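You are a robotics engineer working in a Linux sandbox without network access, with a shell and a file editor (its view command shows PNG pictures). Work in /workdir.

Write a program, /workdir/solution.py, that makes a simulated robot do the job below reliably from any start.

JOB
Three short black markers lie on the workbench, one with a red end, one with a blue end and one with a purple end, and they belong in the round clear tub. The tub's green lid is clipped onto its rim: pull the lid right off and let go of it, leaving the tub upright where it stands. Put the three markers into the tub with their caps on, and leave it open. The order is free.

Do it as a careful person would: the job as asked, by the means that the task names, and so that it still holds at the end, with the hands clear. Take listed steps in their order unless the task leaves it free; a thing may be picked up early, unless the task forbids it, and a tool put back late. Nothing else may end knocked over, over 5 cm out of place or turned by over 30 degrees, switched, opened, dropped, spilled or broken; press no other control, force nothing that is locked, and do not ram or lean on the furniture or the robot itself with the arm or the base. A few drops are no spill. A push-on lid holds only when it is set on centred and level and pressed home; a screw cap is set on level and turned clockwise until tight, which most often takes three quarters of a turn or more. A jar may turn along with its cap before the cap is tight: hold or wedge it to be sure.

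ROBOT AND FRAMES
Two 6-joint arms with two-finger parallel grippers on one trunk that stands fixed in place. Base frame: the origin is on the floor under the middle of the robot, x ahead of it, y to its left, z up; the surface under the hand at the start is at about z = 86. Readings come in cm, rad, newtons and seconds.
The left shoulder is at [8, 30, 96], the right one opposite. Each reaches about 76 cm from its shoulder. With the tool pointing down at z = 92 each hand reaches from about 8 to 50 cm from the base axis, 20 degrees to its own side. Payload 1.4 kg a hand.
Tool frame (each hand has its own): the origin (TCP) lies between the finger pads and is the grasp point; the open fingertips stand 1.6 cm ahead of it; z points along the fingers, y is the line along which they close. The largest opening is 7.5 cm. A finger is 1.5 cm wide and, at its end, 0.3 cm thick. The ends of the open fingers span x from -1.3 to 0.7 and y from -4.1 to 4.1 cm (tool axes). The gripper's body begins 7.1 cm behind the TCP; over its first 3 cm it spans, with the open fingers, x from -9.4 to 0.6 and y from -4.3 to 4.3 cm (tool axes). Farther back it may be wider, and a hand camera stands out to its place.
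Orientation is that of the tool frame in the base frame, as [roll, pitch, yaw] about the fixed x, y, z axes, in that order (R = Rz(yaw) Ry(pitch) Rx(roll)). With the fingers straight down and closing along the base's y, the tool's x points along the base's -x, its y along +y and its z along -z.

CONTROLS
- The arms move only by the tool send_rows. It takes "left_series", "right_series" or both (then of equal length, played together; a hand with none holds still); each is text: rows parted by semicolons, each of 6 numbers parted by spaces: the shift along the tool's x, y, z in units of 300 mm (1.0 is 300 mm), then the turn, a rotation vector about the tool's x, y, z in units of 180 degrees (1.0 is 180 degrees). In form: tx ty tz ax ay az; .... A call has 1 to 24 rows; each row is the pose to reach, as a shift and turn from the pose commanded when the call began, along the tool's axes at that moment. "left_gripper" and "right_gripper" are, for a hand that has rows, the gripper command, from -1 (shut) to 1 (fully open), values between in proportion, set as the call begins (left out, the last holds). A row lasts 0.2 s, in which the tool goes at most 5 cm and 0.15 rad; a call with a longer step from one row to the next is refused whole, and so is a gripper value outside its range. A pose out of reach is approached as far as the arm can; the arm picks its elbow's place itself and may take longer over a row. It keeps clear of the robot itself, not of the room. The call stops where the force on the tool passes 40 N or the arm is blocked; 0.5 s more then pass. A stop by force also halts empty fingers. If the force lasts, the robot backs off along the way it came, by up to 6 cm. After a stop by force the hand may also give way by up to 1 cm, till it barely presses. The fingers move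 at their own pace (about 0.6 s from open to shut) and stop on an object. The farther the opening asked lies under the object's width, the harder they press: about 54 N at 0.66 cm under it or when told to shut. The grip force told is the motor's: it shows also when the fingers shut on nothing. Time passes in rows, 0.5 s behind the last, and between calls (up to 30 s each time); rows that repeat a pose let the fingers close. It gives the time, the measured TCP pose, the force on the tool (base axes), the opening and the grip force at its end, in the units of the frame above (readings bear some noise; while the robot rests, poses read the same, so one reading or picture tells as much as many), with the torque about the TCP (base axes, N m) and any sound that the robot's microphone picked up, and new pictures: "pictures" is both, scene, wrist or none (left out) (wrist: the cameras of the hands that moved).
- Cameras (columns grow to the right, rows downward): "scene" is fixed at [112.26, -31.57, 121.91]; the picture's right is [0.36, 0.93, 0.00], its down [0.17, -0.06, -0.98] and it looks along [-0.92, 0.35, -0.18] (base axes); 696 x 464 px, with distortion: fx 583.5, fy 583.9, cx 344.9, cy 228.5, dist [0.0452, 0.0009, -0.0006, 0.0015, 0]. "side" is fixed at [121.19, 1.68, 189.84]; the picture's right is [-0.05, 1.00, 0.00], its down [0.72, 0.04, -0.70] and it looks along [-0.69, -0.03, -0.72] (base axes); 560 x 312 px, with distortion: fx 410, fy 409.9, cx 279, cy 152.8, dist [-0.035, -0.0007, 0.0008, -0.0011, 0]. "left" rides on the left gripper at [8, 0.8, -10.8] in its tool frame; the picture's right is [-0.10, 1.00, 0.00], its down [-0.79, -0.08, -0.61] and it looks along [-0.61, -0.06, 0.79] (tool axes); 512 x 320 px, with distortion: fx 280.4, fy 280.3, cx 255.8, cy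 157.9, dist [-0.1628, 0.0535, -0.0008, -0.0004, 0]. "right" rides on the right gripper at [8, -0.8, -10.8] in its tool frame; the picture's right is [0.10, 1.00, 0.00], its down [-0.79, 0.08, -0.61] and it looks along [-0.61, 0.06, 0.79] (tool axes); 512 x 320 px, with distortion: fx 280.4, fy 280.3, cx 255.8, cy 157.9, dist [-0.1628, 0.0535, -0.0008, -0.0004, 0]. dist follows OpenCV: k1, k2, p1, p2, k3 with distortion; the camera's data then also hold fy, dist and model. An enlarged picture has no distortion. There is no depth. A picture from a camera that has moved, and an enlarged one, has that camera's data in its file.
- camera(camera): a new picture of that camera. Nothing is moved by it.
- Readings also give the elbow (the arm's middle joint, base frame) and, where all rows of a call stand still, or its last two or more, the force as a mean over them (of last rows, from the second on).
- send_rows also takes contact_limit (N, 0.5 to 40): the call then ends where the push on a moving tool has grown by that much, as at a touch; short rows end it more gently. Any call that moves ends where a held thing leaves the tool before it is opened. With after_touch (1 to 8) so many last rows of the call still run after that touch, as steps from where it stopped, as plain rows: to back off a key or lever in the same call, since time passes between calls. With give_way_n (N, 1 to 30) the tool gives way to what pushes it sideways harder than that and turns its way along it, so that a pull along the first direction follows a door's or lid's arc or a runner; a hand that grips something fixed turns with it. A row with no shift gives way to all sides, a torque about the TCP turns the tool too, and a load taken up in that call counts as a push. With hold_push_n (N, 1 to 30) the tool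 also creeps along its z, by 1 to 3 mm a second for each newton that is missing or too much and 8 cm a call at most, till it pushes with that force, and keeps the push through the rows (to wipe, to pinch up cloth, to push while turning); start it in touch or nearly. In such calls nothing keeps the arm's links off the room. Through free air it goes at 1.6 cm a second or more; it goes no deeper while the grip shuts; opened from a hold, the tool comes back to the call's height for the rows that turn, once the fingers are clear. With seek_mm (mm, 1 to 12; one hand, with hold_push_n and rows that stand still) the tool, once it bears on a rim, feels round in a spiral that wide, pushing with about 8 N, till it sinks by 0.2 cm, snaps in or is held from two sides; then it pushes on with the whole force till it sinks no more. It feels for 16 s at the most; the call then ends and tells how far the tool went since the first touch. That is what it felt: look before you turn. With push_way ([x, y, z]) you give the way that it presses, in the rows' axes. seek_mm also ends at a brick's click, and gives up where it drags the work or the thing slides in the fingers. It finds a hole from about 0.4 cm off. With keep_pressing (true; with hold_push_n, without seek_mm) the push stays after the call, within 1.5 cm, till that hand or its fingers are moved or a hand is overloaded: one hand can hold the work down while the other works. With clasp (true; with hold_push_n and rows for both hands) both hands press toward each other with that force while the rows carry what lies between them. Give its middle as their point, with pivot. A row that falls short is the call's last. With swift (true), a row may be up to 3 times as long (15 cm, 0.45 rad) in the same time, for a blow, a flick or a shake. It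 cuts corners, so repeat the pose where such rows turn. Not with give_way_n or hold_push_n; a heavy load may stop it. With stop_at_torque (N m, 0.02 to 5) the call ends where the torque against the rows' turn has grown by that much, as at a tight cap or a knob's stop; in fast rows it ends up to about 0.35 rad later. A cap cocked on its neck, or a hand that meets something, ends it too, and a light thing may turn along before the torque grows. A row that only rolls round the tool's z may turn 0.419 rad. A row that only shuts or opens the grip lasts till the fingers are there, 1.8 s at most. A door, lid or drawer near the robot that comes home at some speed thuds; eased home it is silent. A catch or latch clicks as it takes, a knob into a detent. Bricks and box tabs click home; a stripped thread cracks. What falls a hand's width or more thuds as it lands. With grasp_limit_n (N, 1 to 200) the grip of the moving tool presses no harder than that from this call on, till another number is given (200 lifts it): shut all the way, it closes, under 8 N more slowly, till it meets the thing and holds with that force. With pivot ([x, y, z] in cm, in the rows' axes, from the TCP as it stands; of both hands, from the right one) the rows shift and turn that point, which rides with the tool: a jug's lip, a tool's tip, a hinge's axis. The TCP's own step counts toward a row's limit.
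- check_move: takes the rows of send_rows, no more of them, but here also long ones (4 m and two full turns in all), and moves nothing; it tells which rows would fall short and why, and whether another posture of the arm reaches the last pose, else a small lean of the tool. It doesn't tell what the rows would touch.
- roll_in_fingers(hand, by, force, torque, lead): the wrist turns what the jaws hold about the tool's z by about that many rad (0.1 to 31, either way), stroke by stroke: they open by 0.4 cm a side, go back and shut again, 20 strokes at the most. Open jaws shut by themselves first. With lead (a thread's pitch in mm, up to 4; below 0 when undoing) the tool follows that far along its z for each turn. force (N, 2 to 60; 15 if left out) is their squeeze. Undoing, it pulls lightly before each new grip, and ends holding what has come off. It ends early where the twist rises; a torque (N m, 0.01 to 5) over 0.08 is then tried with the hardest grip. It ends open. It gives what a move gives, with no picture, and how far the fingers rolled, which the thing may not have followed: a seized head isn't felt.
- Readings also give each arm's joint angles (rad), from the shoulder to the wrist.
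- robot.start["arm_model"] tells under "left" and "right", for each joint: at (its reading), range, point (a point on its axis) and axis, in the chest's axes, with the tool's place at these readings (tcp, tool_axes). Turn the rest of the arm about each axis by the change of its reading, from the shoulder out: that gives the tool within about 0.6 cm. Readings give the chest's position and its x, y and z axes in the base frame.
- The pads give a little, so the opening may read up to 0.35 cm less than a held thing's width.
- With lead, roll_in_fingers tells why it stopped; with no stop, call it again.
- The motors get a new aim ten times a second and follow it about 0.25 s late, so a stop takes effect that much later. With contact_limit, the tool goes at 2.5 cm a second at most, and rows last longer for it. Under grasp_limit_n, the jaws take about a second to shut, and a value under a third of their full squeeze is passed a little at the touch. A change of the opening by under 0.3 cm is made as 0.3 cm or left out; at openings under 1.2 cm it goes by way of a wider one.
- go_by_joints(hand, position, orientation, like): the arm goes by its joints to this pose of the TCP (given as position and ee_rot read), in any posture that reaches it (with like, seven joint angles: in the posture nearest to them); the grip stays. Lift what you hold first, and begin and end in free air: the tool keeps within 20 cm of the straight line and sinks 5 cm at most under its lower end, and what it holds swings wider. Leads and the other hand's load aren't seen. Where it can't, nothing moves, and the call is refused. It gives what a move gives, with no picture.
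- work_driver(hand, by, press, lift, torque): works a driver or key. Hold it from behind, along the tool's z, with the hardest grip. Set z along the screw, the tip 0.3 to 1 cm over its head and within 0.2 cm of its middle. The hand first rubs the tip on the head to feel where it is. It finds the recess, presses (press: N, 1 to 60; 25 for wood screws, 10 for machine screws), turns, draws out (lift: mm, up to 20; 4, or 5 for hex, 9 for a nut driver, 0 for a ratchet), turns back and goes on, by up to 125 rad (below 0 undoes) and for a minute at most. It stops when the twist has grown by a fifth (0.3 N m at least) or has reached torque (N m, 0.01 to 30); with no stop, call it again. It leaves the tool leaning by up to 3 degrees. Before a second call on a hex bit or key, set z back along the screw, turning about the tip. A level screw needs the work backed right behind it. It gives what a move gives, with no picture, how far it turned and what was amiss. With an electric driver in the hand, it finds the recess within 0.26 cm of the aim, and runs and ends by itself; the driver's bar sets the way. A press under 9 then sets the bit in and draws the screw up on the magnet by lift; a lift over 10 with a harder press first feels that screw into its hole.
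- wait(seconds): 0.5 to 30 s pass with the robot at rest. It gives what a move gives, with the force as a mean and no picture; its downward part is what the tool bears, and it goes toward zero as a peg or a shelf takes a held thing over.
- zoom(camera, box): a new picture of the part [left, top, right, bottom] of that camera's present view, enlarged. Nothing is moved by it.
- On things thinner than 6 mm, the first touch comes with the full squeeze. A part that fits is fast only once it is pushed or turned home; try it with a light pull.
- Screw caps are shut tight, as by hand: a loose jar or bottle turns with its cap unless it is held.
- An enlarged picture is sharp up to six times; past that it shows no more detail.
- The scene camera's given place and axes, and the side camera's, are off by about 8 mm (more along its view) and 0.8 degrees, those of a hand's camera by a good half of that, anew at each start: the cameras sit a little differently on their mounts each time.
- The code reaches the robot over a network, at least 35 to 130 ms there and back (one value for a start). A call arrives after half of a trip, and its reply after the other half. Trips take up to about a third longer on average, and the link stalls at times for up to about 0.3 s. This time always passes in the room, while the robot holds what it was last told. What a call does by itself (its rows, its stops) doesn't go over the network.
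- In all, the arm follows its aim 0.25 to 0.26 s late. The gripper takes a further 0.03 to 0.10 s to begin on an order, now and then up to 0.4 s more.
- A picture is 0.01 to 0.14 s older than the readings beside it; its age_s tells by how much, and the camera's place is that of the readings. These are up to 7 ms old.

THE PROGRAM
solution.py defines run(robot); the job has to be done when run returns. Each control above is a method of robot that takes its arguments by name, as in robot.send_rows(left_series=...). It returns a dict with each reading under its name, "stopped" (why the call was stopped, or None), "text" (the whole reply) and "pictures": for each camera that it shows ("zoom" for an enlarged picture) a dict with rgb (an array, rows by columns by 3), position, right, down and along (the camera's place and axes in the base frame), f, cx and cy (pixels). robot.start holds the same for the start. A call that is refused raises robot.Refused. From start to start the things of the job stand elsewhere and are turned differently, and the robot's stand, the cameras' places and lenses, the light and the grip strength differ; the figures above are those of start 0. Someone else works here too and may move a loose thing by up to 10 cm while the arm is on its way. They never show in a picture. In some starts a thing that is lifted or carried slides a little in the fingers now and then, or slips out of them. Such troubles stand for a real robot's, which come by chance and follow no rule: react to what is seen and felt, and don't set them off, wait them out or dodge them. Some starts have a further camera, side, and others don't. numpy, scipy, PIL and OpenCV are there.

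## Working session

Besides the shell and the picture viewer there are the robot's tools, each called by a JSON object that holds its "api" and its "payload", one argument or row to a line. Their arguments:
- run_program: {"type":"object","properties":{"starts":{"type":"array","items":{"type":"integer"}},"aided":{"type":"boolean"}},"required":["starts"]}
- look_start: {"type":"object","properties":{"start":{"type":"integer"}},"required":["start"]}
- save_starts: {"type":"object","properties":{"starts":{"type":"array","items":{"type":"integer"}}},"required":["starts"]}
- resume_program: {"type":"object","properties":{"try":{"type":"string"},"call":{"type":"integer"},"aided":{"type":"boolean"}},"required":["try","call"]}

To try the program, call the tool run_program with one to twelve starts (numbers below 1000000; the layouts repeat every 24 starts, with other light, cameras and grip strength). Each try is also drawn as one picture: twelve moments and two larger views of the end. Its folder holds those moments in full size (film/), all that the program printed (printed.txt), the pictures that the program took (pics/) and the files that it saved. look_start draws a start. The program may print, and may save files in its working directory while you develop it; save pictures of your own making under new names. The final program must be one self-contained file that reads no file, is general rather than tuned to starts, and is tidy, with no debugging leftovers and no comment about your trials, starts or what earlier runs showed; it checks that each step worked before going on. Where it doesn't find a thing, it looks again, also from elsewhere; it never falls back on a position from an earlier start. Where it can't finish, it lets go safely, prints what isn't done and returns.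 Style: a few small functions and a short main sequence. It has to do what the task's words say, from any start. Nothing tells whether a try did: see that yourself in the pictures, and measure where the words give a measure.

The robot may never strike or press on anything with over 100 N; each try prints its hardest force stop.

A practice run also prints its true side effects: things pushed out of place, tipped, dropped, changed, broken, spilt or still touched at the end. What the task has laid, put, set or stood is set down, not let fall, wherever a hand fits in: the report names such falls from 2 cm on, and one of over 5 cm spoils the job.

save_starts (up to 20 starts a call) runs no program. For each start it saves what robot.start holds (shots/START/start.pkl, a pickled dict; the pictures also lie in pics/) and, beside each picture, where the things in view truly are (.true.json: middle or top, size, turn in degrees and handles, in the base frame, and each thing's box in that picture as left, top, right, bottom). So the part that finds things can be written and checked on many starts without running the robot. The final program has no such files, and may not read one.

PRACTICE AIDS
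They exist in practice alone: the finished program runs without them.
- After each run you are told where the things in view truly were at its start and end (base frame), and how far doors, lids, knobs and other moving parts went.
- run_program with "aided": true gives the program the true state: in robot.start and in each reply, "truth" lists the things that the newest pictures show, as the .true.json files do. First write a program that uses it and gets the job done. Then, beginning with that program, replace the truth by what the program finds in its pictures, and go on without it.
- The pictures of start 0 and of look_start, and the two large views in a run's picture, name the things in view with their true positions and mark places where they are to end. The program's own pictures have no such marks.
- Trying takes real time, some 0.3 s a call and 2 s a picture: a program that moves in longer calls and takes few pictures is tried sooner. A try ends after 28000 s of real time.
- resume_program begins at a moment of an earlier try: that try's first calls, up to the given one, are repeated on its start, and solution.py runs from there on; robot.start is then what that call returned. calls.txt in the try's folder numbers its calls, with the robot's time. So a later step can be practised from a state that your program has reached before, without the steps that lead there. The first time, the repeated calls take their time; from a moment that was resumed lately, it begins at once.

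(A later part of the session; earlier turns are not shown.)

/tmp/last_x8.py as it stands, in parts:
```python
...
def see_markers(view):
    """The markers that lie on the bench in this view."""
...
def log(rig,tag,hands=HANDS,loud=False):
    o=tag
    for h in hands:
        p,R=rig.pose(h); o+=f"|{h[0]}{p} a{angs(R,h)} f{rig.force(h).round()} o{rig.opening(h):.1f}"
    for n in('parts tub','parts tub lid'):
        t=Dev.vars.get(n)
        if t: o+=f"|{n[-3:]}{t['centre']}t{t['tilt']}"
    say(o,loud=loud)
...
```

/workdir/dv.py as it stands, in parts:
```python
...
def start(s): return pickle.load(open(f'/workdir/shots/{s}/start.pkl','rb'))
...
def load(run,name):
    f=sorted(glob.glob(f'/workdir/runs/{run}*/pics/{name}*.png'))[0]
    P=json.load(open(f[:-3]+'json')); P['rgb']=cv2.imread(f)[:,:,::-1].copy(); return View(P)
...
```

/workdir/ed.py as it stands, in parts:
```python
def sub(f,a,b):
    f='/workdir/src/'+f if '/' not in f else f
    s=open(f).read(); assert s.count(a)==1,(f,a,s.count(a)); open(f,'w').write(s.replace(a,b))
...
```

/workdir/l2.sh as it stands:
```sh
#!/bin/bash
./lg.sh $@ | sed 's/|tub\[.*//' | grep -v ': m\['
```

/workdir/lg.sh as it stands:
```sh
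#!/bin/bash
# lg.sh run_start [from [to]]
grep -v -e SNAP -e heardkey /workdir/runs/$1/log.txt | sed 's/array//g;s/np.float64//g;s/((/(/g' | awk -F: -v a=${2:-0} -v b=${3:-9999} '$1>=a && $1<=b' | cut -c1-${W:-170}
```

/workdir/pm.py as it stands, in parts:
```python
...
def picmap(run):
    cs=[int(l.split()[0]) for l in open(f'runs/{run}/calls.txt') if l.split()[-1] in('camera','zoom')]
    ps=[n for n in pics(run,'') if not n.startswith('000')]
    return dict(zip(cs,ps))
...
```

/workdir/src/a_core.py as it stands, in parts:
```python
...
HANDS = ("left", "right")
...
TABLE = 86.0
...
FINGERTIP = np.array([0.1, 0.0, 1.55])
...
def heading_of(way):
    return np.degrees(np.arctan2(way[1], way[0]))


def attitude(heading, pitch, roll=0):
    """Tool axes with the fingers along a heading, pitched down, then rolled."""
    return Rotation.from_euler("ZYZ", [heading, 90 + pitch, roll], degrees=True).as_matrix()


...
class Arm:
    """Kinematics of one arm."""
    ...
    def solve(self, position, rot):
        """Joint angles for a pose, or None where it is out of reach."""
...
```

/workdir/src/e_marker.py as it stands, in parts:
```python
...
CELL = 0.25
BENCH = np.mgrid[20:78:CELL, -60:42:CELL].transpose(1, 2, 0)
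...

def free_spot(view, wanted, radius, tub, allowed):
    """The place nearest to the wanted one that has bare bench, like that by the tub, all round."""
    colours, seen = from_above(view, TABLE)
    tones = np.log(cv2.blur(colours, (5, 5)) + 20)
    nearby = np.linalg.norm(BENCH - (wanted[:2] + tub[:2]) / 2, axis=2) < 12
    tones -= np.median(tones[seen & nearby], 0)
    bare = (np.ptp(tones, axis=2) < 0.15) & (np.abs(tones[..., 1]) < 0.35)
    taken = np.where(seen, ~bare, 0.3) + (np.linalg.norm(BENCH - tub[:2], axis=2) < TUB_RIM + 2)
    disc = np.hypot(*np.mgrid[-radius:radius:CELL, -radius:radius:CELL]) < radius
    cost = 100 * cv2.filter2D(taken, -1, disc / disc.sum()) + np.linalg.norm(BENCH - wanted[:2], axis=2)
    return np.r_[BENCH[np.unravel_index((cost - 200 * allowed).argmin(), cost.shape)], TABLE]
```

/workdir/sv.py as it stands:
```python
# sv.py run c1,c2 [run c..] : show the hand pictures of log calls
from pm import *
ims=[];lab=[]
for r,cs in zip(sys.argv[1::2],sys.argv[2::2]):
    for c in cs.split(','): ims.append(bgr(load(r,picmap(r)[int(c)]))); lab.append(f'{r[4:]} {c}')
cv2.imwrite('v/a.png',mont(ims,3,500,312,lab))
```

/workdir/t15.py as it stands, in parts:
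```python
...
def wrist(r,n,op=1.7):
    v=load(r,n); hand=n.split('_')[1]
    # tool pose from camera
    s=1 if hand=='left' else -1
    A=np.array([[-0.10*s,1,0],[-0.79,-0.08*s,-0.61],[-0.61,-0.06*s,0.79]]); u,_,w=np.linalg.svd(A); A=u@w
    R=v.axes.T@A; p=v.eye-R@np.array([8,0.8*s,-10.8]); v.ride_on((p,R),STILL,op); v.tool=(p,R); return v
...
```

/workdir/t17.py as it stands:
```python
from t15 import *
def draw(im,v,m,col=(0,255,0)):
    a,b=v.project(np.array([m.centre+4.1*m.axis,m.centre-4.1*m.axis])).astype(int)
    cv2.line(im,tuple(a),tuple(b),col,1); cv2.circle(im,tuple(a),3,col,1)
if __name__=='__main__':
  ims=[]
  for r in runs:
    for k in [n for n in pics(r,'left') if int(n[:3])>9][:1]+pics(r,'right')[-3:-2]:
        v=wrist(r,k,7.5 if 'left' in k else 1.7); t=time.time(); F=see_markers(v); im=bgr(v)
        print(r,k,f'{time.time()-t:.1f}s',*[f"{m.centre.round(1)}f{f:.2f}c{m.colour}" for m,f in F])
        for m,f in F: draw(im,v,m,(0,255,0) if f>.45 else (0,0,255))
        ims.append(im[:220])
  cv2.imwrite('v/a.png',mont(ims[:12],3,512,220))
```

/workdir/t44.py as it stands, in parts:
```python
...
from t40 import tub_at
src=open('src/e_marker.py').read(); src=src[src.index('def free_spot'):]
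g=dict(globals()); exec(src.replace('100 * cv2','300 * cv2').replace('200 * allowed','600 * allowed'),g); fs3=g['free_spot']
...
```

{"api": "run_program", "payload": {
  "starts": [28251],
  "aided": true
}}

```text
start 28251: the program ran to its end; ended at 478 s after 260 calls; force stops 0; side effects: none; picture: runs/048_start28251/film.png
truly, at the start (base frame, cm): parts tub middle [59.6, -9.5, 91.5], turned -7.0 degrees; mini marker middle [52.3, 0.0, 86.9], turned -90.0 degrees; mini marker middle [58.3, 6.0, 86.9], turned -90.0 degrees; mini marker middle [52.3, 13.0, 86.9], turned -90.0 degrees; marker cap middle [49.3, 13.0, 86.9], turned -90.0 degrees; marker cap middle [55.3, 6.0, 86.9], turned -90.0 degrees; parts tub lid middle [59.6, -9.5, 96.7], turned -7.0 degrees; thick printed peg middle [70.5, -29.5, 87.5], turned -90.0 degrees; marker cap middle [49.3, 0.0, 86.9], turned -90.0 degrees; printed peg middle [72.0, -24.5, 87.5], turned -90.0 degrees; printed hook middle [73.1, -36.6, 86.4], turned -140.0 degrees; model kit runner middle [76.0, 21.0, 86.3], turned -84.0 degrees; model wheel middle [74.7, 18.3, 86.3], turned -84.0 degrees; model gear middle [77.5, 24.2, 86.3], turned -84.0 degrees; index card middle [73.0, -11.5, 86.1], turned -94.0 degrees; printed roller middle [77.8, 41.4, 89.5], turned -90.0 degrees
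truly, at the end (base frame, cm): parts tub middle [60.7, -8.8, 91.5], turned -9.0 degrees; mini marker middle [61.5, -8.8, 87.2], turned -52.0 degrees; mini marker middle [60.9, -8.5, 88.9], turned -176.0 degrees; mini marker middle [60.1, -7.5, 87.2], turned 128.0 degrees; parts tub lid middle [56.0, -28.5, 86.5], turned -29.0 degrees; marker cap middle [57.8, -9.3, 87.2], turned 128.0 degrees; marker cap middle [59.2, -10.7, 87.2], turned -52.0 degrees; marker cap middle [61.1, -11.4, 88.9], turned -176.0 degrees; thick printed peg middle [70.5, -29.5, 87.5], turned -90.0 degrees; printed peg middle [72.0, -24.5, 87.5], turned -90.0 degrees
truly, parts that move: bench scale tare button slides from 0 (shut) to 2 (open) mm: -0 at the start, -0 to -0 on the way, -0 at the end; bent steel tab turns from -20 (shut) to 70 (open) degrees: 40 at the start, 40 to 40 on the way, 40 at the end
259: done
```

```bash
cd /workdir && cp cand_047.py solution.py; cat pm.py; python - <<'E'
import re
L=[l.split() for l in open('runs/047_start28251/calls.txt')]
print([ (l[0],l[1]) for l in L if l[3]=='camera'])
E
ls runs/047_start28251/film; ./l2.sh 048_start28251 73 260 | cut -c1-170 | head -120
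```

```text
from t17 import *
from functools import lru_cache
@lru_cache(99)
def picmap(run):
    cs=[int(l.split()[0]) for l in open(f'runs/{run}/calls.txt') if l.split()[-1] in('camera','zoom')]
    ps=[n for n in pics(run,'') if not n.startswith('000')]
    return dict(zip(cs,ps))
def look(run,c):
    op,mount=pickle.load(open(f'runs/{run}/looks.pkl','rb'))[c]; v=wrist(run,picmap(run)[c],op)
    w=load(run,picmap(run)[c]); w.ride_on(v.tool,mount,op); w.tool=v.tool; return w
def looks(run): return sorted(pickle.load(open(f'runs/{run}/looks.pkl','rb')))
[('6', '7.9'), ('8', '9.3'), ('10', '10.3'), ('12', '11.8'), ('13', '11.9'), ('15', '17.2'), ('17', '21.0'), ('19', '26.5'), ('21', '28.6'), ('26', '41.5'), ('28', '44.9'), ('51', '85.9'), ('53', '88.3'), ('74', '131.8'), ('77', '135.0'), ('79', '137.4'), ('81', '143.2'), ('85', '151.4'), ('87', '154.0'), ('106', '189.6'), ('108', '192.2'), ('111', '200.6'), ('115', '212.7'), ('117', '215.5'), ('127', '234.2'), ('130', '240.3'), ('138', '254.2'), ('140', '256.7'), ('143', '262.7'), ('149', '273.0'), ('151', '275.5'), ('154', '284.2'), ('158', '299.4'), ('160', '303.3'), ('163', '308.4'), ('165', '311.0'), ('168', '320.3'), ('171', '328.2'), ('174', '339.6'), ('176', '342.6'), ('186', '359.7'), ('188', '362.3'), ('190', '368.4'), ('194', '377.3'), ('198', '383.5'), ('220', '423.7'), ('222', '426.2'), ('225', '434.6'), ('228', '447.0'), ('232', '455.8'), ('234', '459.2'), ('256', '498.1'), ('258', '500.7'), ('261', '509.3'), ('265', '521.8'), ('268', '526.5'), ('270', '529.1'), ('273', '537.8'), ('276', '545.7'), ('279', '553.2'), ('281', '556.6'), ('292', '578.4'), ('294', '581.0'), ('297', '590.0'), ('300', '597.9'), ('304', '608.9'), ('307', '614.5'), ('309', '617.0'), ('312', '625.8'), ('315', '633.6'), ('318', '642.1'),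 ('321', '650.2'), ('324', '660.6'), ('326', '663.3'), ('337', '685.1'), ('339', '687.7'), ('342', '696.5'), ('345', '706.8'), ('349', '716.4'), ('351', '720.0'), ('361', '746.9'), ('363', '749.5'), ('366', '758.0'), ('369', '765.8'), ('372', '774.1'), ('375', '782.2'), ('377', '788.9'), ('381', '798.1'), ('385', '804.1'), ('395', '827.3'), ('397', '829.9'), ('400', '838.6'), ('404', '851.1'), ('406', '853.9'), ('416', '873.5'), ('419', '879.3'), ('426', '891.9'), ('428', '894.5'), ('431', '903.5'), ('434', '911.4'), ('437', '919.6'), ('440', '927.7'), ('442', '932.6'), ('445', '938.0'), ('448', '948.4'), ('452', '957.7'), ('454', '961.5'), ('472', '998.1'), ('474', '1000.7'), ('477', '1006.6'), ('479', '1009.3'), ('490', '1028.8'), ('493', '1034.9')]
00_0s.png
01_34s.png
02_71s.png
03_128s.png
04_177s.png
05_254s.png
06_356s.png
07_493s.png
08_647s.png
09_798s.png
10_936s.png
11_1051s.png
73: see ([57.2 -29 87 ]) ([0 2]))
75: see_tub ([62.7 -8.5 97.3]) 'true' ([60.6 -8.7 97 ]) 0.52)
77: see_markers [([53.2 12.9 88.1]) 2 ([52.3 13 86.9]))]
77: choose_grasp ([53.2 12.9 88.1]) ('left' -1 64 0 0))
79: free_spot [52.2 4.8 86 ]
83: see_markers [([53 -0.1 85.9]) 1 ([52.3 0 86.9])) ([52.1 13.3 86.9]) 2 ([52.3 13 86.9]))]
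85: see_markers [([52.8 -0.3 86.1]) 2 ([52.3 0 86.9])) ([52 13 86.9]) 2 ([52.3 13 86.9]))]
90: felt2 m[-0.1 0.2 -0.2]|l[52.8 12.8 87.8] a[0 63 -1] f[4 -2 5] o3.8
91: pregrip 0 [52.8 12.8 87.8] [4 -2 5] mk [52.3 13 86.9] tub [60.6 -8.7 91.5] 0
92: grip left 1.62 10.5
97: felt1 m[0.4 0.2 -0.3]|l[52.5 4.5 88 ] a[-1 64 -0] f[4 -4 6] o1.6
98: pregrip 3.8 [52.5 4.5 88 ] [4 -4 6] mk [51.9 4.8 86.8] tub [60.6 -8.7 91.5] 0
99: grip left 3.81 0.1
101: OOR left an: row 5 (row 5: joint 4 at its end (1 is at the shoulder); short by 1.0 cm and 0.0 rad)
104: see_tub ([62.6 -8.5 97.2]) 'true' ([60.6 -8.7 97 ]) 0.52)
106: see_markers []
109: see_markers [([53.3 0.9 85.7]) 0 ([52.3 0 86.9])) ([52.5 5.9 86 ]) -2 ([51.9 4.8 86.8]))]
109: choose_grasp ([52.5 5.9 86 ]) ('right' -1 56 20 0))
113: see_markers [([58.3 6.5 88.1]) -10 ([58.5 6 86.8])) ([51.7 0.6 88 ]) 0 ([52.3 0 86.9]))]
116: see_markers [([51.5 0.6 87.9]) -1 ([52.3 0 86.9]))]
121: felt2 m[0.2 0.1 -0.2]|r[52.2 5 88.4] a[16 56 0] f[-0 1 5] o3.9
122: pregrip 0 [52.2 5 88.4] [-0 1 5] mk [51.9 4.8 86.8] tub [60.6 -8.7 91.5] 0
123: grip right 1.62 13.3
127: see_held ([1.2 -0 0.3]) 59)
127: see_tub ([62.8 -8.8 97.3]) 'true' ([60.6 -8.7 97 ]) 0.51)
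130: see_held ([1.1 -0 0.4]) 59)
130: see_tub ([61.4 -7.7 97.2]) 'true' ([60.6 -8.7 97 ]) 0.0)
134: pregrip 2.7 [62.2 -9.2 98.6] [6 2 0] mk [61.9 -9.8 96.9] tub [60.6 -8.7 91.5] 0
135: grip right 2.72 0.0
138: see_tub ([62.9 -8.6 97.2]) 'true' ([60.6 -8.7 97 ]) 0.53)
140: see_markers []
143: see_markers [([53.3 0.8 85.6]) 1 ([52.3 0 86.9])) ([60.2 7.1 85.3]) -11 ([58.5 6 86.8]))]
143: choose_grasp ([53.3 0.8 85.6]) ('right' -1 52 0 0))
147: see_markers [([51.3 0.5 88.2]) -1 ([52.3 0 86.9]))]
149: see_markers [([51.5 0.5 88 ]) -1 ([52.3 0 86.9]))]
158: felt4 m[-0 -0.1 0.4]|r[51.9 0.5 88.4] a[-1 51 0] f[2 2 6] o3.8
159: pregrip 0 [51.9 0.5 88.4] [2 2 6] mk [52.3 0 86.9] tub [60.6 -8.7 91.5] 0
160: grip right 1.62 11.3
164: see_held ([0.3 -0 0.9]) 55)
164: see_tub ([62.8 -8.8 97.2]) 'true' ([60.6 -8.7 97 ]) 0.54)
167: see_held ([0.3 -0 0.9]) 55)
167: see_tub ([63.9 -7.4 97.1]) 'true' ([60.6 -8.7 97 ]) 0.35)
173: pregrip 2.7 [61.4 -9.1 98.2] [5 1 1] mk [61.9 -9.6 96.9] tub [60.6 -8.7 91.5] 0
174: grip right 2.72 0.0
177: see_tub ([63.1 -8.6 97.2]) 'true' ([60.6 -8.7 97 ]) 0.53)
179: see_markers []
182: see_markers []
185: see_markers [([59 5.2 87.4]) -9 ([58.5 6 86.8]))]
185: choose_grasp ([59 5.2 87.4]) ('left' -1 56 0 0))
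187: free_spot [51.8 5 86 ]
191: see_markers [([58.3 6.2 87.1]) -9 ([58.5 6 86.8]))]
193: see_markers [([58.3 6 87 ]) -9 ([58.5 6 86.8]))]
199: felt3 m[-0 0 -0.2]|l[58.9 5.9 87.9] a[-9 55 -0] f[4 -3 7] o3.9
200: pregrip 0 [58.9 5.9 87.9] [4 -3 7] mk [58.5 6 86.8] tub [60.6 -8.7 91.5] 0
201: grip left 1.6 13.4
210: felt3 m[-0.2 0.2 -0.4]|l[52.5 4.8 88 ] a[-1 54 -1] f[-3 0 5] o1.6
211: pregrip 3.8 [52.5 4.8 88 ] [-3 0 5] mk [52 5.1 86.9] tub [60.6 -8.7 91.5] 0
212: grip left 3.78 0.1
217: see_tub ([62.7 -8.6 97.2]) 'true' ([60.6 -8.7 97 ]) 0.53)
219: see_markers [([53.4 5 87.5]) -1 ([52 4.8 86.8]))]
219: choose_grasp ([53.4 5 87.5]) ('right' -1 52 10 0))
222: see_markers [([51.1 5 88.4]) -3 ([52 4.8 86.8]))]
225: see_markers [([50.9 5.2 88.1]) -3 ([52 4.8 86.8]))]
230: felt3 m[0.2 0 0.4]|r[51.2 5 88.4] a[7 52 -0] f[1 3 5] o3.7
231: pregrip 0 [51.2 5 88.4] [1 3 5] mk [52 4.8 86.8] tub [60.6 -8.7 91.5] 0
232: grip right 1.62 11.7
237: see_held ([0 -0 1.1]) 55)
237: see_tub ([63 -8.7 97.1]) 'true' ([60.6 -8.7 97 ]) 0.56)
240: see_held ([0.2 -0 1 ]) 54)
240: see_tub ([63.8 -7.4 97 ]) 'true' ([60.6 -8.7 97 ]) 0.36)
247: pregrip 2.7 [61.6 -9.1 98.3] [-5 -3 -2] mk [62.5 -9.5 96.9] tub [60.6 -8.7 91.5] 0
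248: grip right 2.72 0.1
251: see_tub ([63 -8.7 97.2]) 'true' ([60.7 -8.8 97 ]) 0.54)
253: see_markers []
256: see_markers []
259: see_markers []
259: done
```

```bash
cd /workdir && python sv.py 047_start28251 81,85,87,111,115,117,154,158,160,171,174,176
```

```text
(no output)
```

View /workdir/v/a.png

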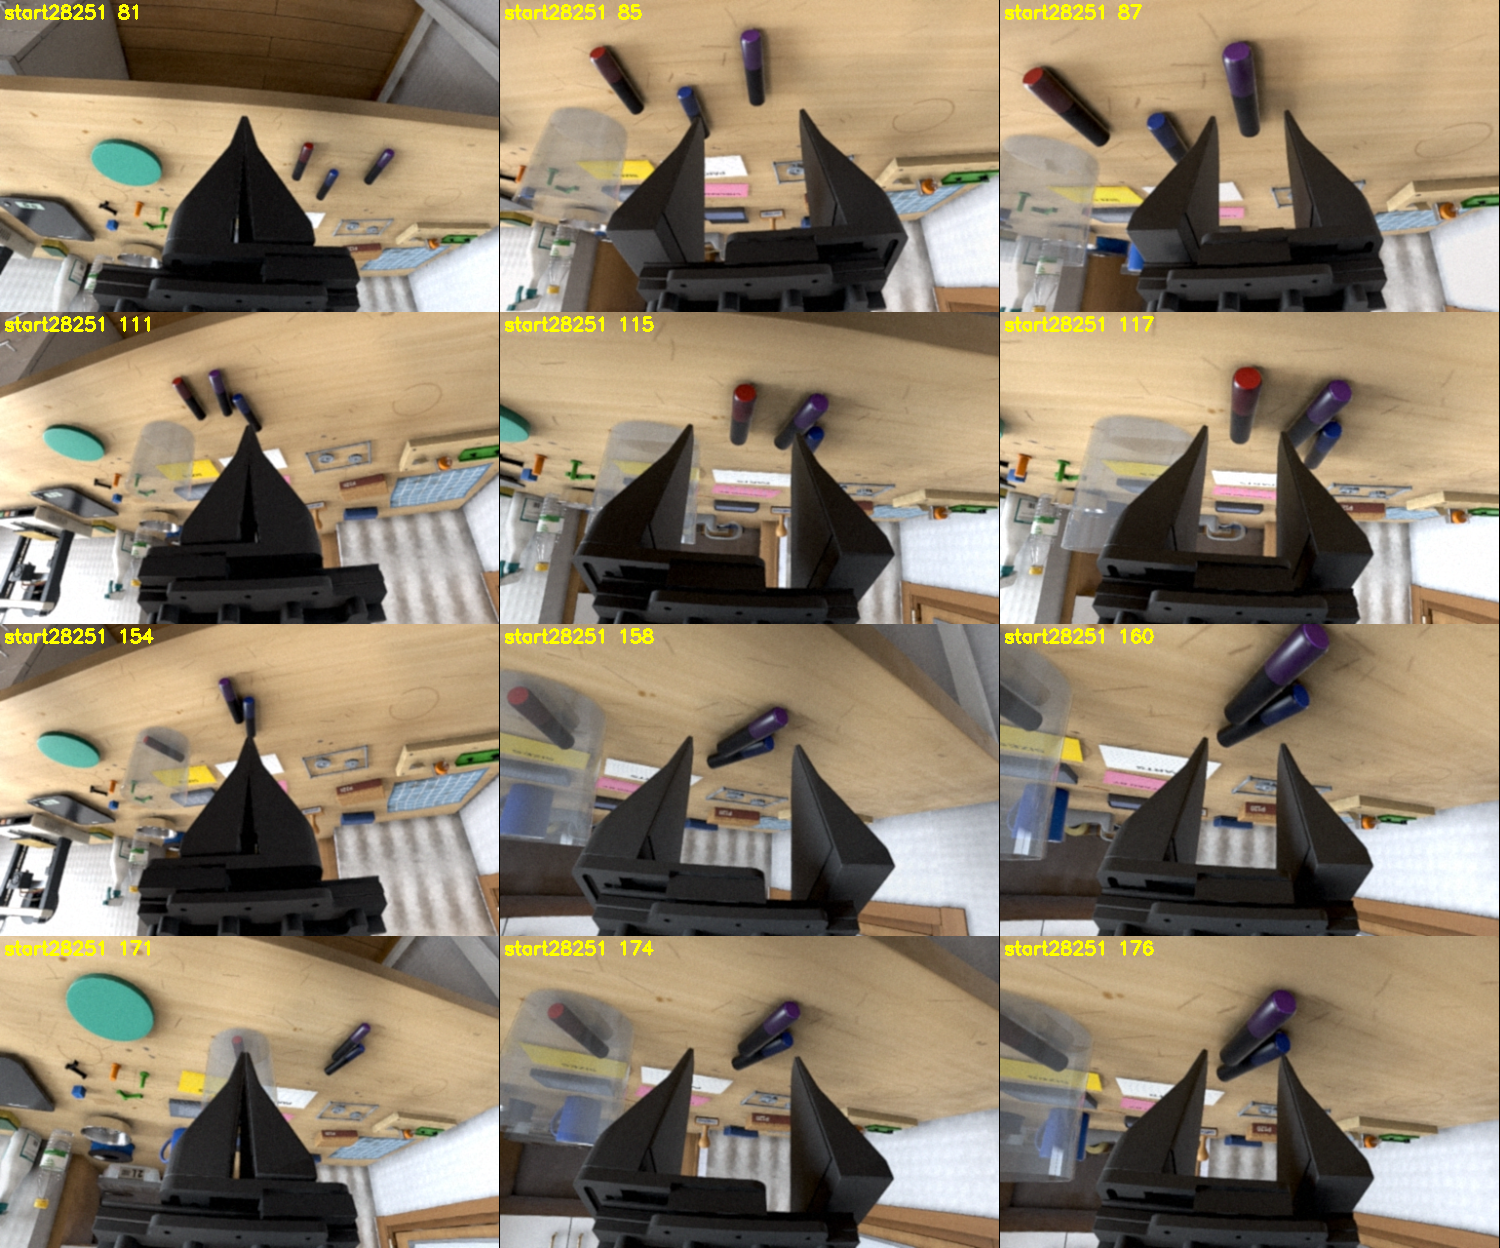

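```bash
cd /workdir && cat > t50.py <<'E'
from pm import *
r='047_start28251'
for c in (115,117,154,158,160,163,171,174,176):
    n=picmap(r)[c]; v=wrist(r,n,3.8 if c in(117,160,176) else 5.5 if c in (115,158,174) else 0.1)
    p,R=v.tool
    print(c,n,'tcp',p.round(1),'tip',(p+R@FINGERTIP).round(1),'z',R[:,2].round(2),[ (m.centre.round(1),round(heading_of(-m.axis))) for m in see_markers(v)])
E
python t50.py; sed -n 1,200p src/f_open.py | grep -n "def " ; grep -n "def feel_down" -A22 src/*.py; grep -n "def look_round" -A22 src/*.py;  grep -n "def find_spot" -A14 src/*.py
```

```text
115 143_right tcp [44.4  0.7 93.3] tip [45.3  0.7 92. ] z [ 0.61  0.   -0.79] [(array([51.4,  0.3, 87.8]), -1)]
117 145_right tcp [48.3  0.7 91.8] tip [49.1  0.7 90.5] z [ 0.62 -0.01 -0.78] [(array([51.7,  0.2, 87.6]), -1)]
154 187_left tcp [ 38.4  14.1 107.1] tip [ 38.9  14.  105.6] z [ 0.4  -0.07 -0.91] [(array([54.6,  8. , 85.6]), -2), (array([60.2,  9.4, 84.3]), -15)]
158 192_right tcp [46.5  3.1 93.4] tip [47.2  3.5 92.1] z [ 0.54  0.28 -0.8 ] [(array([57.1,  7.9, 88. ]), -11)]
160 194_right tcp [54.2  6.7 92.3] tip [55.  7. 91.] z [ 0.59  0.2  -0.78] [(array([57.7,  8.5, 87.5]), -13), (array([51.4,  5.6, 89.9]), 3)]
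163 197_right tcp [ 44.2  -6.3 106.7] tip [ 44.9  -6.1 105.3] z [ 0.45  0.16 -0.88] [(array([54.7,  6.1, 87.1]), -4), (array([58.6,  7.4, 87.4]), -13)]
171 206_right tcp [ 38.4 -13.9 106.7] tip [ 38.9 -13.8 105.2] z [ 0.39  0.08 -0.92] [(array([54.5,  5.8, 86.8]), -3)]
174 210_right tcp [46.3  3.1 94.8] tip [47.2  3.4 93.5] z [ 0.59  0.18 -0.79] [(array([58.1,  8.5, 87.7]), -15)]
176 212_right tcp [50.8  6.2 91.6] tip [51.6  6.4 90.4] z [ 0.59  0.16 -0.79] [(array([54.7,  7.6, 86.4]), -4)]
7:def home(hand):
11:def travel(rig, hand, goal, **options):
19:def back_off(rig, hand):
26:def withdraw(rig, *hands):
35:def let_go(rig, hand):
42:def first_in_reach(rig, hand, choices, poses_of=lambda pose: [pose], cares=(1, 0.6)):
50:def about(rig, hand, pose):
56:def steeply(position, heading=0, steepest=74):
61:def look_from(rig, hand, poses, opening=0):
68:def look_round(rig):
74:def look_at_tub(rig, place, aside=0, beyond=0):
83:def find_spot(rig, wanted, radius, allowed=True):
90:def feel_down(rig, hand, goal):
99:def get_ready(rig):
121:def find_lid(rig):
132:def beside_lid(lid, rot, tips):
138:def cradle_pose(heading, lid, gap=0.0, rise=0.0):
143:def prying_pose(heading, push, lean, lid, gap=0.0, rise=0.0, aside=0.0):
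149:def prying_heading(rig, lid):
154:def pinching_pose(heading, lid, gap=0.0, rise=0.0, aside=0.0):
160:def laying_pose(heading, spot, rise=0.0, back=0.0):
166:def close_in(rig, hand, lid, pose_at, stations):
182:def squeeze(rig, goals, heading, force, taken):
src/f_open.py:90:def feel_down(rig, hand, goal):
src/f_open.py-91-    """Lower the hand over a goal in small steps, till the bench stops its fingertips."""
src/f_open.py-92-    for _ in range(6):
src/f_open.py-93-        miss = rig.miss(hand, goal)
src/f_open.py-94-        rig.shift(hand, np.r_[0.5 * miss[:2], -0.5], pace=0.5)
src/f_open.py-95-        if rig.miss(hand, goal)[2] - miss[2] < 0.15 and rig.force(hand)[2] > 3:
src/f_open.py-96-            return
src/f_open.py-97-
src/f_open.py-98-
src/f_open.py-99-def get_ready(rig):
src/f_open.py-100-    """Lift the open hands and find out how their cameras sit."""
src/f_open.py-101-    rig.move({h: np.r_[10 * UP - 5 * ahead(0), STILL] for h in HANDS}, opening=FULL_OPENING)
src/f_open.py-102-    for hand, side in (("left", 1), ("right", -1)):
src/f_open.py-103-        found = []
src/f_open.py-104-        for x, y in ((31, 32), (27, 34), (23, 31), (34, 36), (29, 38), (25, 28)):
src/f_open.py-105-            view = look_from(rig, hand, steeply((x, side * y, 103)), FULL_OPENING)
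src/f_open.py-106-            error = mount_error(view, rig.pose(hand))
src/f_open.py-107-            if error is None:
src/f_open.py-108-                continue
src/f_open.py-109-            alike = [error] + [e for e in found if np.linalg.norm(e - error) < 0.25]
src/f_open.py-110-            found.append(error)
src/f_open.py-111-            if len(alike) > 1:
src/f_open.py-112-                break
src/f_open.py:68:def look_round(rig):
src/f_open.py-69-    """Views of the bench from one place after another."""
src/f_open.py-70-    for hand, x, y, heading in LOOKOUTS:
src/f_open.py-71-        yield look_from(rig, hand, steeply((x, y, 107), heading, 66))
src/f_open.py-72-
src/f_open.py-73-
src/f_open.py-74-def look_at_tub(rig, place, aside=0, beyond=0):
src/f_open.py-75-    """A view that has all of a tub at this place in it; flatter fingers have to keep farther off."""
src/f_open.py-76-    heading = heading_of(place - rig.arms["right"].points[0])
src/f_open.py-77-    above = np.r_[place[:2], RIM_LEVEL + 10] + aside * ahead(heading + 90)
src/f_open.py-78-    return look_from(rig, "right", [
src/f_open.py-79-        (above + (beyond + pitch / 2 - 47) * ahead(heading), attitude(heading, pitch))
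src/f_open.py-80-        for pitch in range(70, 30, -3)])
src/f_open.py-81-
src/f_open.py-82-
src/f_open.py-83-def find_spot(rig, wanted, radius, allowed=True):
src/f_open.py-84-    """A free place on the bench, seen from the tub's side so that the fingers do not hide it."""
src/f_open.py-85-    y = wanted[1] + 15 * np.sign(rig.tub[1] - wanted[1])
src/f_open.py-86-    view = look_from(rig, "right", steeply((30, min(y, -8), 104)))
src/f_open.py-87-    return free_spot(view, wanted, radius, rig.tub, allowed)
src/f_open.py-88-
src/f_open.py-89-
src/f_open.py-90-def feel_down(rig, hand, goal):
src/f_open.py:83:def find_spot(rig, wanted, radius, allowed=True):
src/f_open.py-84-    """A free place on the bench, seen from the tub's side so that the fingers do not hide it."""
src/f_open.py-85-    y = wanted[1] + 15 * np.sign(rig.tub[1] - wanted[1])
src/f_open.py-86-    view = look_from(rig, "right", steeply((30, min(y, -8), 104)))
src/f_open.py-87-    return free_spot(view, wanted, radius, rig.tub, allowed)
src/f_open.py-88-
src/f_open.py-89-
src/f_open.py-90-def feel_down(rig, hand, goal):
src/f_open.py-91-    """Lower the hand over a goal in small steps, till the bench stops its fingertips."""
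src/f_open.py-92-    for _ in range(6):
src/f_open.py-93-        miss = rig.miss(hand, goal)
src/f_open.py-94-        rig.shift(hand, np.r_[0.5 * miss[:2], -0.5], pace=0.5)
src/f_open.py-95-        if rig.miss(hand, goal)[2] - miss[2] < 0.15 and rig.force(hand)[2] > 3:
src/f_open.py-96-            return
src/f_open.py-97-
```

```bash
cd /workdir && cat > solution.py <<'E'
def run(robot):
    s=robot.start
    print(s['text'][:1200])
    r=robot.camera(camera='scene')
    for t in r['truth']:
        if t['name'] in('mini marker','parts tub'): print(t['name'],t['centre'],t.get('tilt'))
    robot.zoom(camera='scene',box=[300,280,540,440])
    robot.camera(camera='right')
E
```

```text
(no output)
```

{"api": "resume_program", "payload": {
  "try": "047_start28251",
  "call": 161,
  "aided": true
}}

```text
start 28251: the program ran to its end; ended at 305 s after 3 calls; force stops 1, the hardest at 40 N; side effects: none; picture: runs/049_start28251/film.png
truly, at the start (base frame, cm): parts tub middle [59.6, -9.5, 91.5], turned -7.0 degrees; mini marker middle [52.3, 0.0, 86.9], turned -90.0 degrees; mini marker middle [58.3, 6.0, 86.9], turned -90.0 degrees; mini marker middle [52.3, 13.0, 86.9], turned -90.0 degrees; marker cap middle [49.3, 13.0, 86.9], turned -90.0 degrees; marker cap middle [55.3, 6.0, 86.9], turned -90.0 degrees; parts tub lid middle [59.6, -9.5, 96.7], turned -7.0 degrees; thick printed peg middle [70.5, -29.5, 87.5], turned -90.0 degrees; marker cap middle [49.3, 0.0, 86.9], turned -90.0 degrees; printed peg middle [72.0, -24.5, 87.5], turned -90.0 degrees; printed hook middle [73.1, -36.6, 86.4], turned -140.0 degrees; model kit runner middle [76.0, 21.0, 86.3], turned -84.0 degrees; model wheel middle [74.7, 18.3, 86.3],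 turned -84.0 degrees; model gear middle [77.5, 24.2, 86.3], turned -84.0 degrees; index card middle [73.0, -11.5, 86.1], turned -94.0 degrees; printed roller middle [77.8, 41.4, 89.5], turned -90.0 degrees
truly, at the end (base frame, cm): parts tub middle [60.3, -9.0, 91.5], turned -10.0 degrees; mini marker middle [61.1, -8.7, 87.2], turned -68.0 degrees; mini marker middle [57.9, 8.2, 86.8], turned -104.0 degrees; mini marker middle [53.8, 6.8, 86.8], turned -94.0 degrees; marker cap middle [55.0, 8.9, 86.8], turned -104.0 degrees; marker cap middle [50.8, 7.0, 86.8], turned -94.0 degrees; marker cap middle [58.3, -9.8, 87.2], turned -68.0 degrees; index card middle [73.5, 3.5, 86.1], turned -87.0 degrees; model wheel middle [74.7, 18.3, 86.3], turned -84.0 degrees; index card middle [73.0, -11.5, 86.1], turned -94.0 degrees; model kit runner middle [76.0, 21.0, 86.3], turned -84.0 degrees; model gear middle [77.5, 24.2, 86.3], turned -84.0 degrees; index card middle [84.0, 3.0, 86.1], turned -97.0 degrees; parts tub lid middle [56.2, -28.3, 86.5], turned -31.0 degrees; printed peg middle [72.0, -24.5, 87.5], turned -90.0 degrees; printed base plate middle [83.5, -13.5, 86.6], turned -86.0 degrees
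truly, parts that move: bench scale tare button slides from 0 (shut) to 2 (open) mm: -0 at the start, -0 to -0 on the way, -0 at the end
t: 305.2
left_position: [31.19, 32.05, 103.29]
left_ee_rot: [-3.138, 0.326, 3.136]
left_wrist_force: [2.2, 0.5, 0.5]
left_ft_torque: [0.02, 0.02, -0.04]
left_opening: 0.0
left_gripper_force: 4.6
left_joint angles: [-0.089, -0.183, 0.0, 1.775, 1.227, 1.538, -0.089]
left_elbow: [3.19, 29.7, 122.01]
right_position: [54.14, 6.56, 94.19]
right_ee_rot: [3.137, 0.669, -2.822]
right_wrist_force: [-3.8, -2.7, 0.2]
right_ft_torque: [0.05, -0.06, 0.08]
right_opening: 3.89
right_gripper_force: 0.0
right_joint angles: [0.689, 1.136, 0.0, 0.319, 1.051, 1.792, 0.295]
right_elbow: [25.99, -13.5, 107.1]
right hand out of reach, approached as far as the arm can: row 2 (row 2: the arm can't take that pose from this posture; short by 1.4 cm and 0.0 rad)
right joints allow a turn about the tool's z of: [1.745, -0.175]
chest position: [-0.01, 0.01, 96.0]
chest axes: [[1.0, 0.0, 0.0], [0.0, 1.0, 0.0], [0.0, 0.0, 1.0]]
stops so far: 1, the hardest at 40 N
parts tub [60.3, -9.0, 91.5] 0
mini marker [61.1, -8.7, 87.2] 90
mini marker [57.9, 8.2, 86.8] 90
mini marker [53.8, 6.8, 86.8] 90
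```

```bash
cd /workdir && cp cand_047.py solution.py; python sv.py 047_start28251 194,198,232,234,279,281,324,326,349,351,404,406; sed -n 176,186p runs/047_start28251/calls.txt
```

```text
176 342.6 s camera
177 346.0 s send_rows
178 346.9 s send_rows
179 347.9 s send_rows
180 348.9 s send_rows
181 350.4 s send_rows
182 351.6 s send_rows
183 354.9 s send_rows
184 355.9 s send_rows
185 359.7 s send_rows
186 359.7 s camera
```

View /workdir/v/a.png

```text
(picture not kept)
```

```bash
cd /workdir && cat > t51.py <<'E'
from pm import *
import re,glob
st=pickle.load(open(glob.glob('shots/*/start.pkl')[0],'rb'))
arms={h:Arm(st['arm_model'][h],np.array(st['chest position'])) for h in HANDS}
out=[]
for f in sorted(glob.glob('runs/04[0-8]*/log.txt')+glob.glob('runs/03[7-9]*/log.txt')):
    L=open(f).read().split('\n')
    for l,n in zip(L,L[1:]):
        m=re.search(r'felt\d m\[.*?\]\|(.)\[(.*?)\] a\[(.*?)\]',l)
        if m and 'pregrip 0' in n:
            p=np.array(m[2].split(),float); a=np.array(m[3].split(),float); h='left' if m[1]=='l' else 'right'
            q=arms[h].solve(p,attitude(a[0],a[1]))
            out.append((round(q[2],2) if q is not None else -1,f.split('/')[1],h,p.tolist(),a.tolist()))
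out.sort()
print(len(out))
for o in out[:22]: print(o)
E
python t51.py; grep -n "^LOOKOUTS" -A4 src/f_open.py; python - <<'E'
import glob,json
rows={}
for f in glob.glob('/workdir/shots/*/pics/*scene.true.json')+glob.glob('/workdir/shots/*/*scene*.true.json'):
    s=int(f.split('/')[3]); d=json.load(open(f)); d=d if isinstance(d,list) else d.get('things',d)
    mk=sorted([t['centre'][:2] for t in d if t['name']=='mini marker'],key=lambda c:c[1]); tub=[t['centre'][:2] for t in d if t['name']=='parts tub']
    rows[s%24]=(tub,mk)
for k in sorted(rows): print(k,rows[k])
E
```

```text
42
(-1, '046_start19170', 'right', [57.9, 3.8, 87.0], [19.0, 56.0, 9.0])
(np.float64(0.42), '043_start40', 'right', [59.9, 0.8, 87.0], [17.0, 54.0, 0.0])
(np.float64(0.59), '046_start279', 'right', [54.3, 2.9, 87.4], [13.0, 60.0, 0.0])
(np.float64(0.65), '043_start41', 'right', [47.9, 12.2, 87.4], [20.0, 56.0, -0.0])
(np.float64(0.65), '046_start16143', 'left', [63.1, 6.2, 87.9], [-11.0, 52.0, 0.0])
(np.float64(0.68), '043_start37', 'right', [53.2, 7.3, 87.8], [22.0, 55.0, -0.0])
(np.float64(0.69), '046_start279', 'left', [63.2, 6.0, 88.0], [-12.0, 51.0, -0.0])
(np.float64(0.73), '043_start39', 'left', [63.4, 6.1, 88.0], [-11.0, 50.0, -0.0])
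(np.float64(0.74), '043_start39', 'right', [54.8, 4.7, 87.3], [12.0, 54.0, 1.0])
(np.float64(0.76), '043_start37', 'right', [59.2, 0.5, 87.6], [12.0, 51.0, 0.0])
(np.float64(0.76), '043_start40', 'right', [53.7, 7.4, 87.2], [32.0, 54.0, 0.0])
(np.float64(0.78), '043_start41', 'right', [54.1, 5.3, 87.4], [21.0, 55.0, 0.0])
(np.float64(0.83), '046_start16143', 'right', [55.2, 2.6, 87.3], [12.0, 55.0, 0.0])
(np.float64(0.85), '043_start39', 'left', [57.7, 0.1, 88.3], [-25.0, 54.0, -10.0])
(np.float64(0.85), '046_start16143', 'left', [57.6, 0.0, 88.3], [-35.0, 54.0, -10.0])
(np.float64(0.85), '046_start16143', 'right', [54.1, 3.5, 87.3], [10.0, 55.0, 0.0])
(np.float64(0.87), '043_start39', 'right', [52.2, 2.4, 87.3], [11.0, 60.0, 0.0])
(np.float64(0.87), '046_start279', 'left', [57.5, 0.1, 88.3], [-27.0, 54.0, -10.0])
(np.float64(0.87), '048_start28251', 'right', [52.2, 5.0, 88.4], [16.0, 56.0, 0.0])
(np.float64(0.92), '046_start16143', 'right', [54.4, 3.2, 87.3], [13.0, 54.0, 1.0])
(np.float64(0.93), '046_start19170', 'right', [53.6, -0.8, 87.1], [5.0, 60.0, 0.0])
(np.float64(0.94), '046_start19170', 'right', [50.1, -0.2, 87.3], [16.0, 67.0, 0.0])
3:LOOKOUTS = (("right", 31, -6, 15), ("left", 38, 14, -10), ("right", 38, -14, 10), ("left", 22, 10, 0),
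4-            ("right", 22, -20, 0), ("right", 36, -40, 0), ("left", 36, 30, 0))
5-
6-
7-def home(hand):
0 ([[50.1, -11.9]], [[47.3, 0.0], [53.3, 6.0], [47.3, 13.0]])
1 ([[49.6, -17.3]], [[42.3, 0.0], [48.3, 6.0], [42.3, 13.0]])
2 ([[44.8, -25.5]], [[42.3, 0.0], [48.3, 6.0], [42.3, 13.0]])
3 ([[59.6, -9.5]], [[52.3, 0.0], [58.3, 6.0], [52.3, 13.0]])
4 ([[46.2, -25.0]], [[47.3, 0.0], [53.3, 6.0], [47.3, 13.0]])
5 ([[56.7, -11.8]], [[52.3, 0.0], [58.3, 6.0], [52.3, 13.0]])
6 ([[47.8, -9.0]], [[42.3, 0.0], [48.3, 6.0], [42.3, 13.0]])
7 ([[57.0, -20.2]], [[47.3, -5.0], [53.3, 1.0], [47.3, 8.0]])
8 ([[52.9, -16.5]], [[47.3, 0.0], [53.3, 6.0], [47.3, 13.0]])
9 ([[48.7, -8.3]], [[47.3, 5.0], [53.3, 11.0], [47.3, 18.0]])
10 ([[44.2, -10.6]], [[42.3, 0.0], [48.3, 6.0], [42.3, 13.0]])
11 ([[50.1, -22.8]], [[52.3, 0.0], [58.3, 6.0], [52.3, 13.0]])
12 ([[46.9, -22.7]], [[47.3, -5.0], [53.3, 1.0], [47.3, 8.0]])
13 ([[47.4, -21.8]], [[52.3, -5.0], [58.3, 1.0], [52.3, 8.0]])
14 ([[52.6, -14.7]], [[47.3, 5.0], [53.3, 11.0], [47.3, 18.0]])
15 ([[52.7, -11.8]], [[57.3, 0.0], [63.3, 6.0], [57.3, 13.0]])
16 ([[54.4, -15.3]], [[52.3, -5.0], [58.3, 1.0], [52.3, 8.0]])
17 ([[54.0, -22.3]], [[47.3, 0.0], [53.3, 6.0], [47.3, 13.0]])
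18 ([[49.1, -14.3]], [[52.3, 0.0], [58.3, 6.0], [52.3, 13.0]])
19 ([[39.9, -8.5]], [[42.3, 5.0], [48.3, 11.0], [42.3, 18.0]])
20 ([[61.4, -14.6]], [[52.3, -5.0], [58.3, 1.0], [52.3, 8.0]])
21 ([[53.1, -16.6]], [[47.3, 10.0], [53.3, 16.0], [47.3, 23.0]])
22 ([[54.6, -26.7]], [[47.3, 0.0], [53.3, 6.0], [47.3, 13.0]])
23 ([[48.4, -21.9]], [[42.3, 0.0], [48.3, 6.0], [42.3, 13.0]])
```

```bash
cd /workdir && cat ed.py; grep -n "find_spot" -B6 -A3 src/f_open.py | tail -24; python - <<'E'
from ed import sub
sub('src/e_marker.py','''def free_spot(view, wanted, radius, tub, allowed):
    """The place nearest to the wanted one that has bare bench, like that by the tub, all round."""''',
'''def free_spot(view, wanted, size, tub, allowed):
    """The place nearest to the wanted one with an oval of bare bench, like that by the tub, round it."""''')
sub('src/e_marker.py','''    disc = np.hypot(*np.mgrid[-radius:radius:CELL, -radius:radius:CELL]) < radius
    cost = 100 * cv2.filter2D(taken, -1, disc / disc.sum()) + np.linalg.norm(BENCH - wanted[:2], axis=2)
    return np.r_[BENCH[np.unravel_index((cost - 200 * allowed).argmin(), cost.shape)], TABLE]''',
'''    long, wide = size
    oval = np.hypot(*np.mgrid[-1:1:CELL / long, -1:1:CELL / wide]) < 1
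    crowding = cv2.filter2D(taken, -1, oval / oval.sum()) / wide
    cost = 1000 * (crowding - allowed) + np.linalg.norm(BENCH - wanted[:2], axis=2)
    return np.r_[BENCH[np.unravel_index(cost.argmin(), cost.shape)], TABLE]''')
E
git status 2>/dev/null | head -1; grep -n "long, wide" src/*.py
```

```text
def sub(f,a,b):
    f='/workdir/src/'+f if '/' not in f else f
    s=open(f).read(); assert s.count(a)==1,(f,a,s.count(a)); open(f,'w').write(s.replace(a,b))
def between(f,a,b,new):
    f='/workdir/src/'+f if '/' not in f else f
    s=open(f).read(); i=s.index(a); j=s.index(b,i) if b else len(s); open(f,'w').write(s[:i]+new+s[j:])
77-    above = np.r_[place[:2], RIM_LEVEL + 10] + aside * ahead(heading + 90)
78-    return look_from(rig, "right", [
79-        (above + (beyond + pitch / 2 - 47) * ahead(heading), attitude(heading, pitch))
80-        for pitch in range(70, 30, -3)])
81-
82-
83:def find_spot(rig, wanted, radius, allowed=True):
84-    """A free place on the bench, seen from the tub's side so that the fingers do not hide it."""
85-    y = wanted[1] + 15 * np.sign(rig.tub[1] - wanted[1])
86-    view = look_from(rig, "right", steeply((30, min(y, -8), 104)))
--
303-        if centre is None:
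304-            if rig.lid_loose:
305-                return
306-            rig.tub = find_lid(rig)
307-            continue
308-        rig.tub = np.r_[centre[:2], rig.tub[2] if rig.lid_hooked else centre[2] + RIM_LEVEL - LID_LEVEL]
309:        spot, lid = find_spot(rig, rig.tub - [3, 18, 0], 10.5), (np.r_[centre[:2], LID_LEVEL], UP)
310-        with trying():
311-            if not rig.lid_loose:
312-                lid = unclip_lid(rig, lid)
src/e_marker.py:164:    long, wide = size
```

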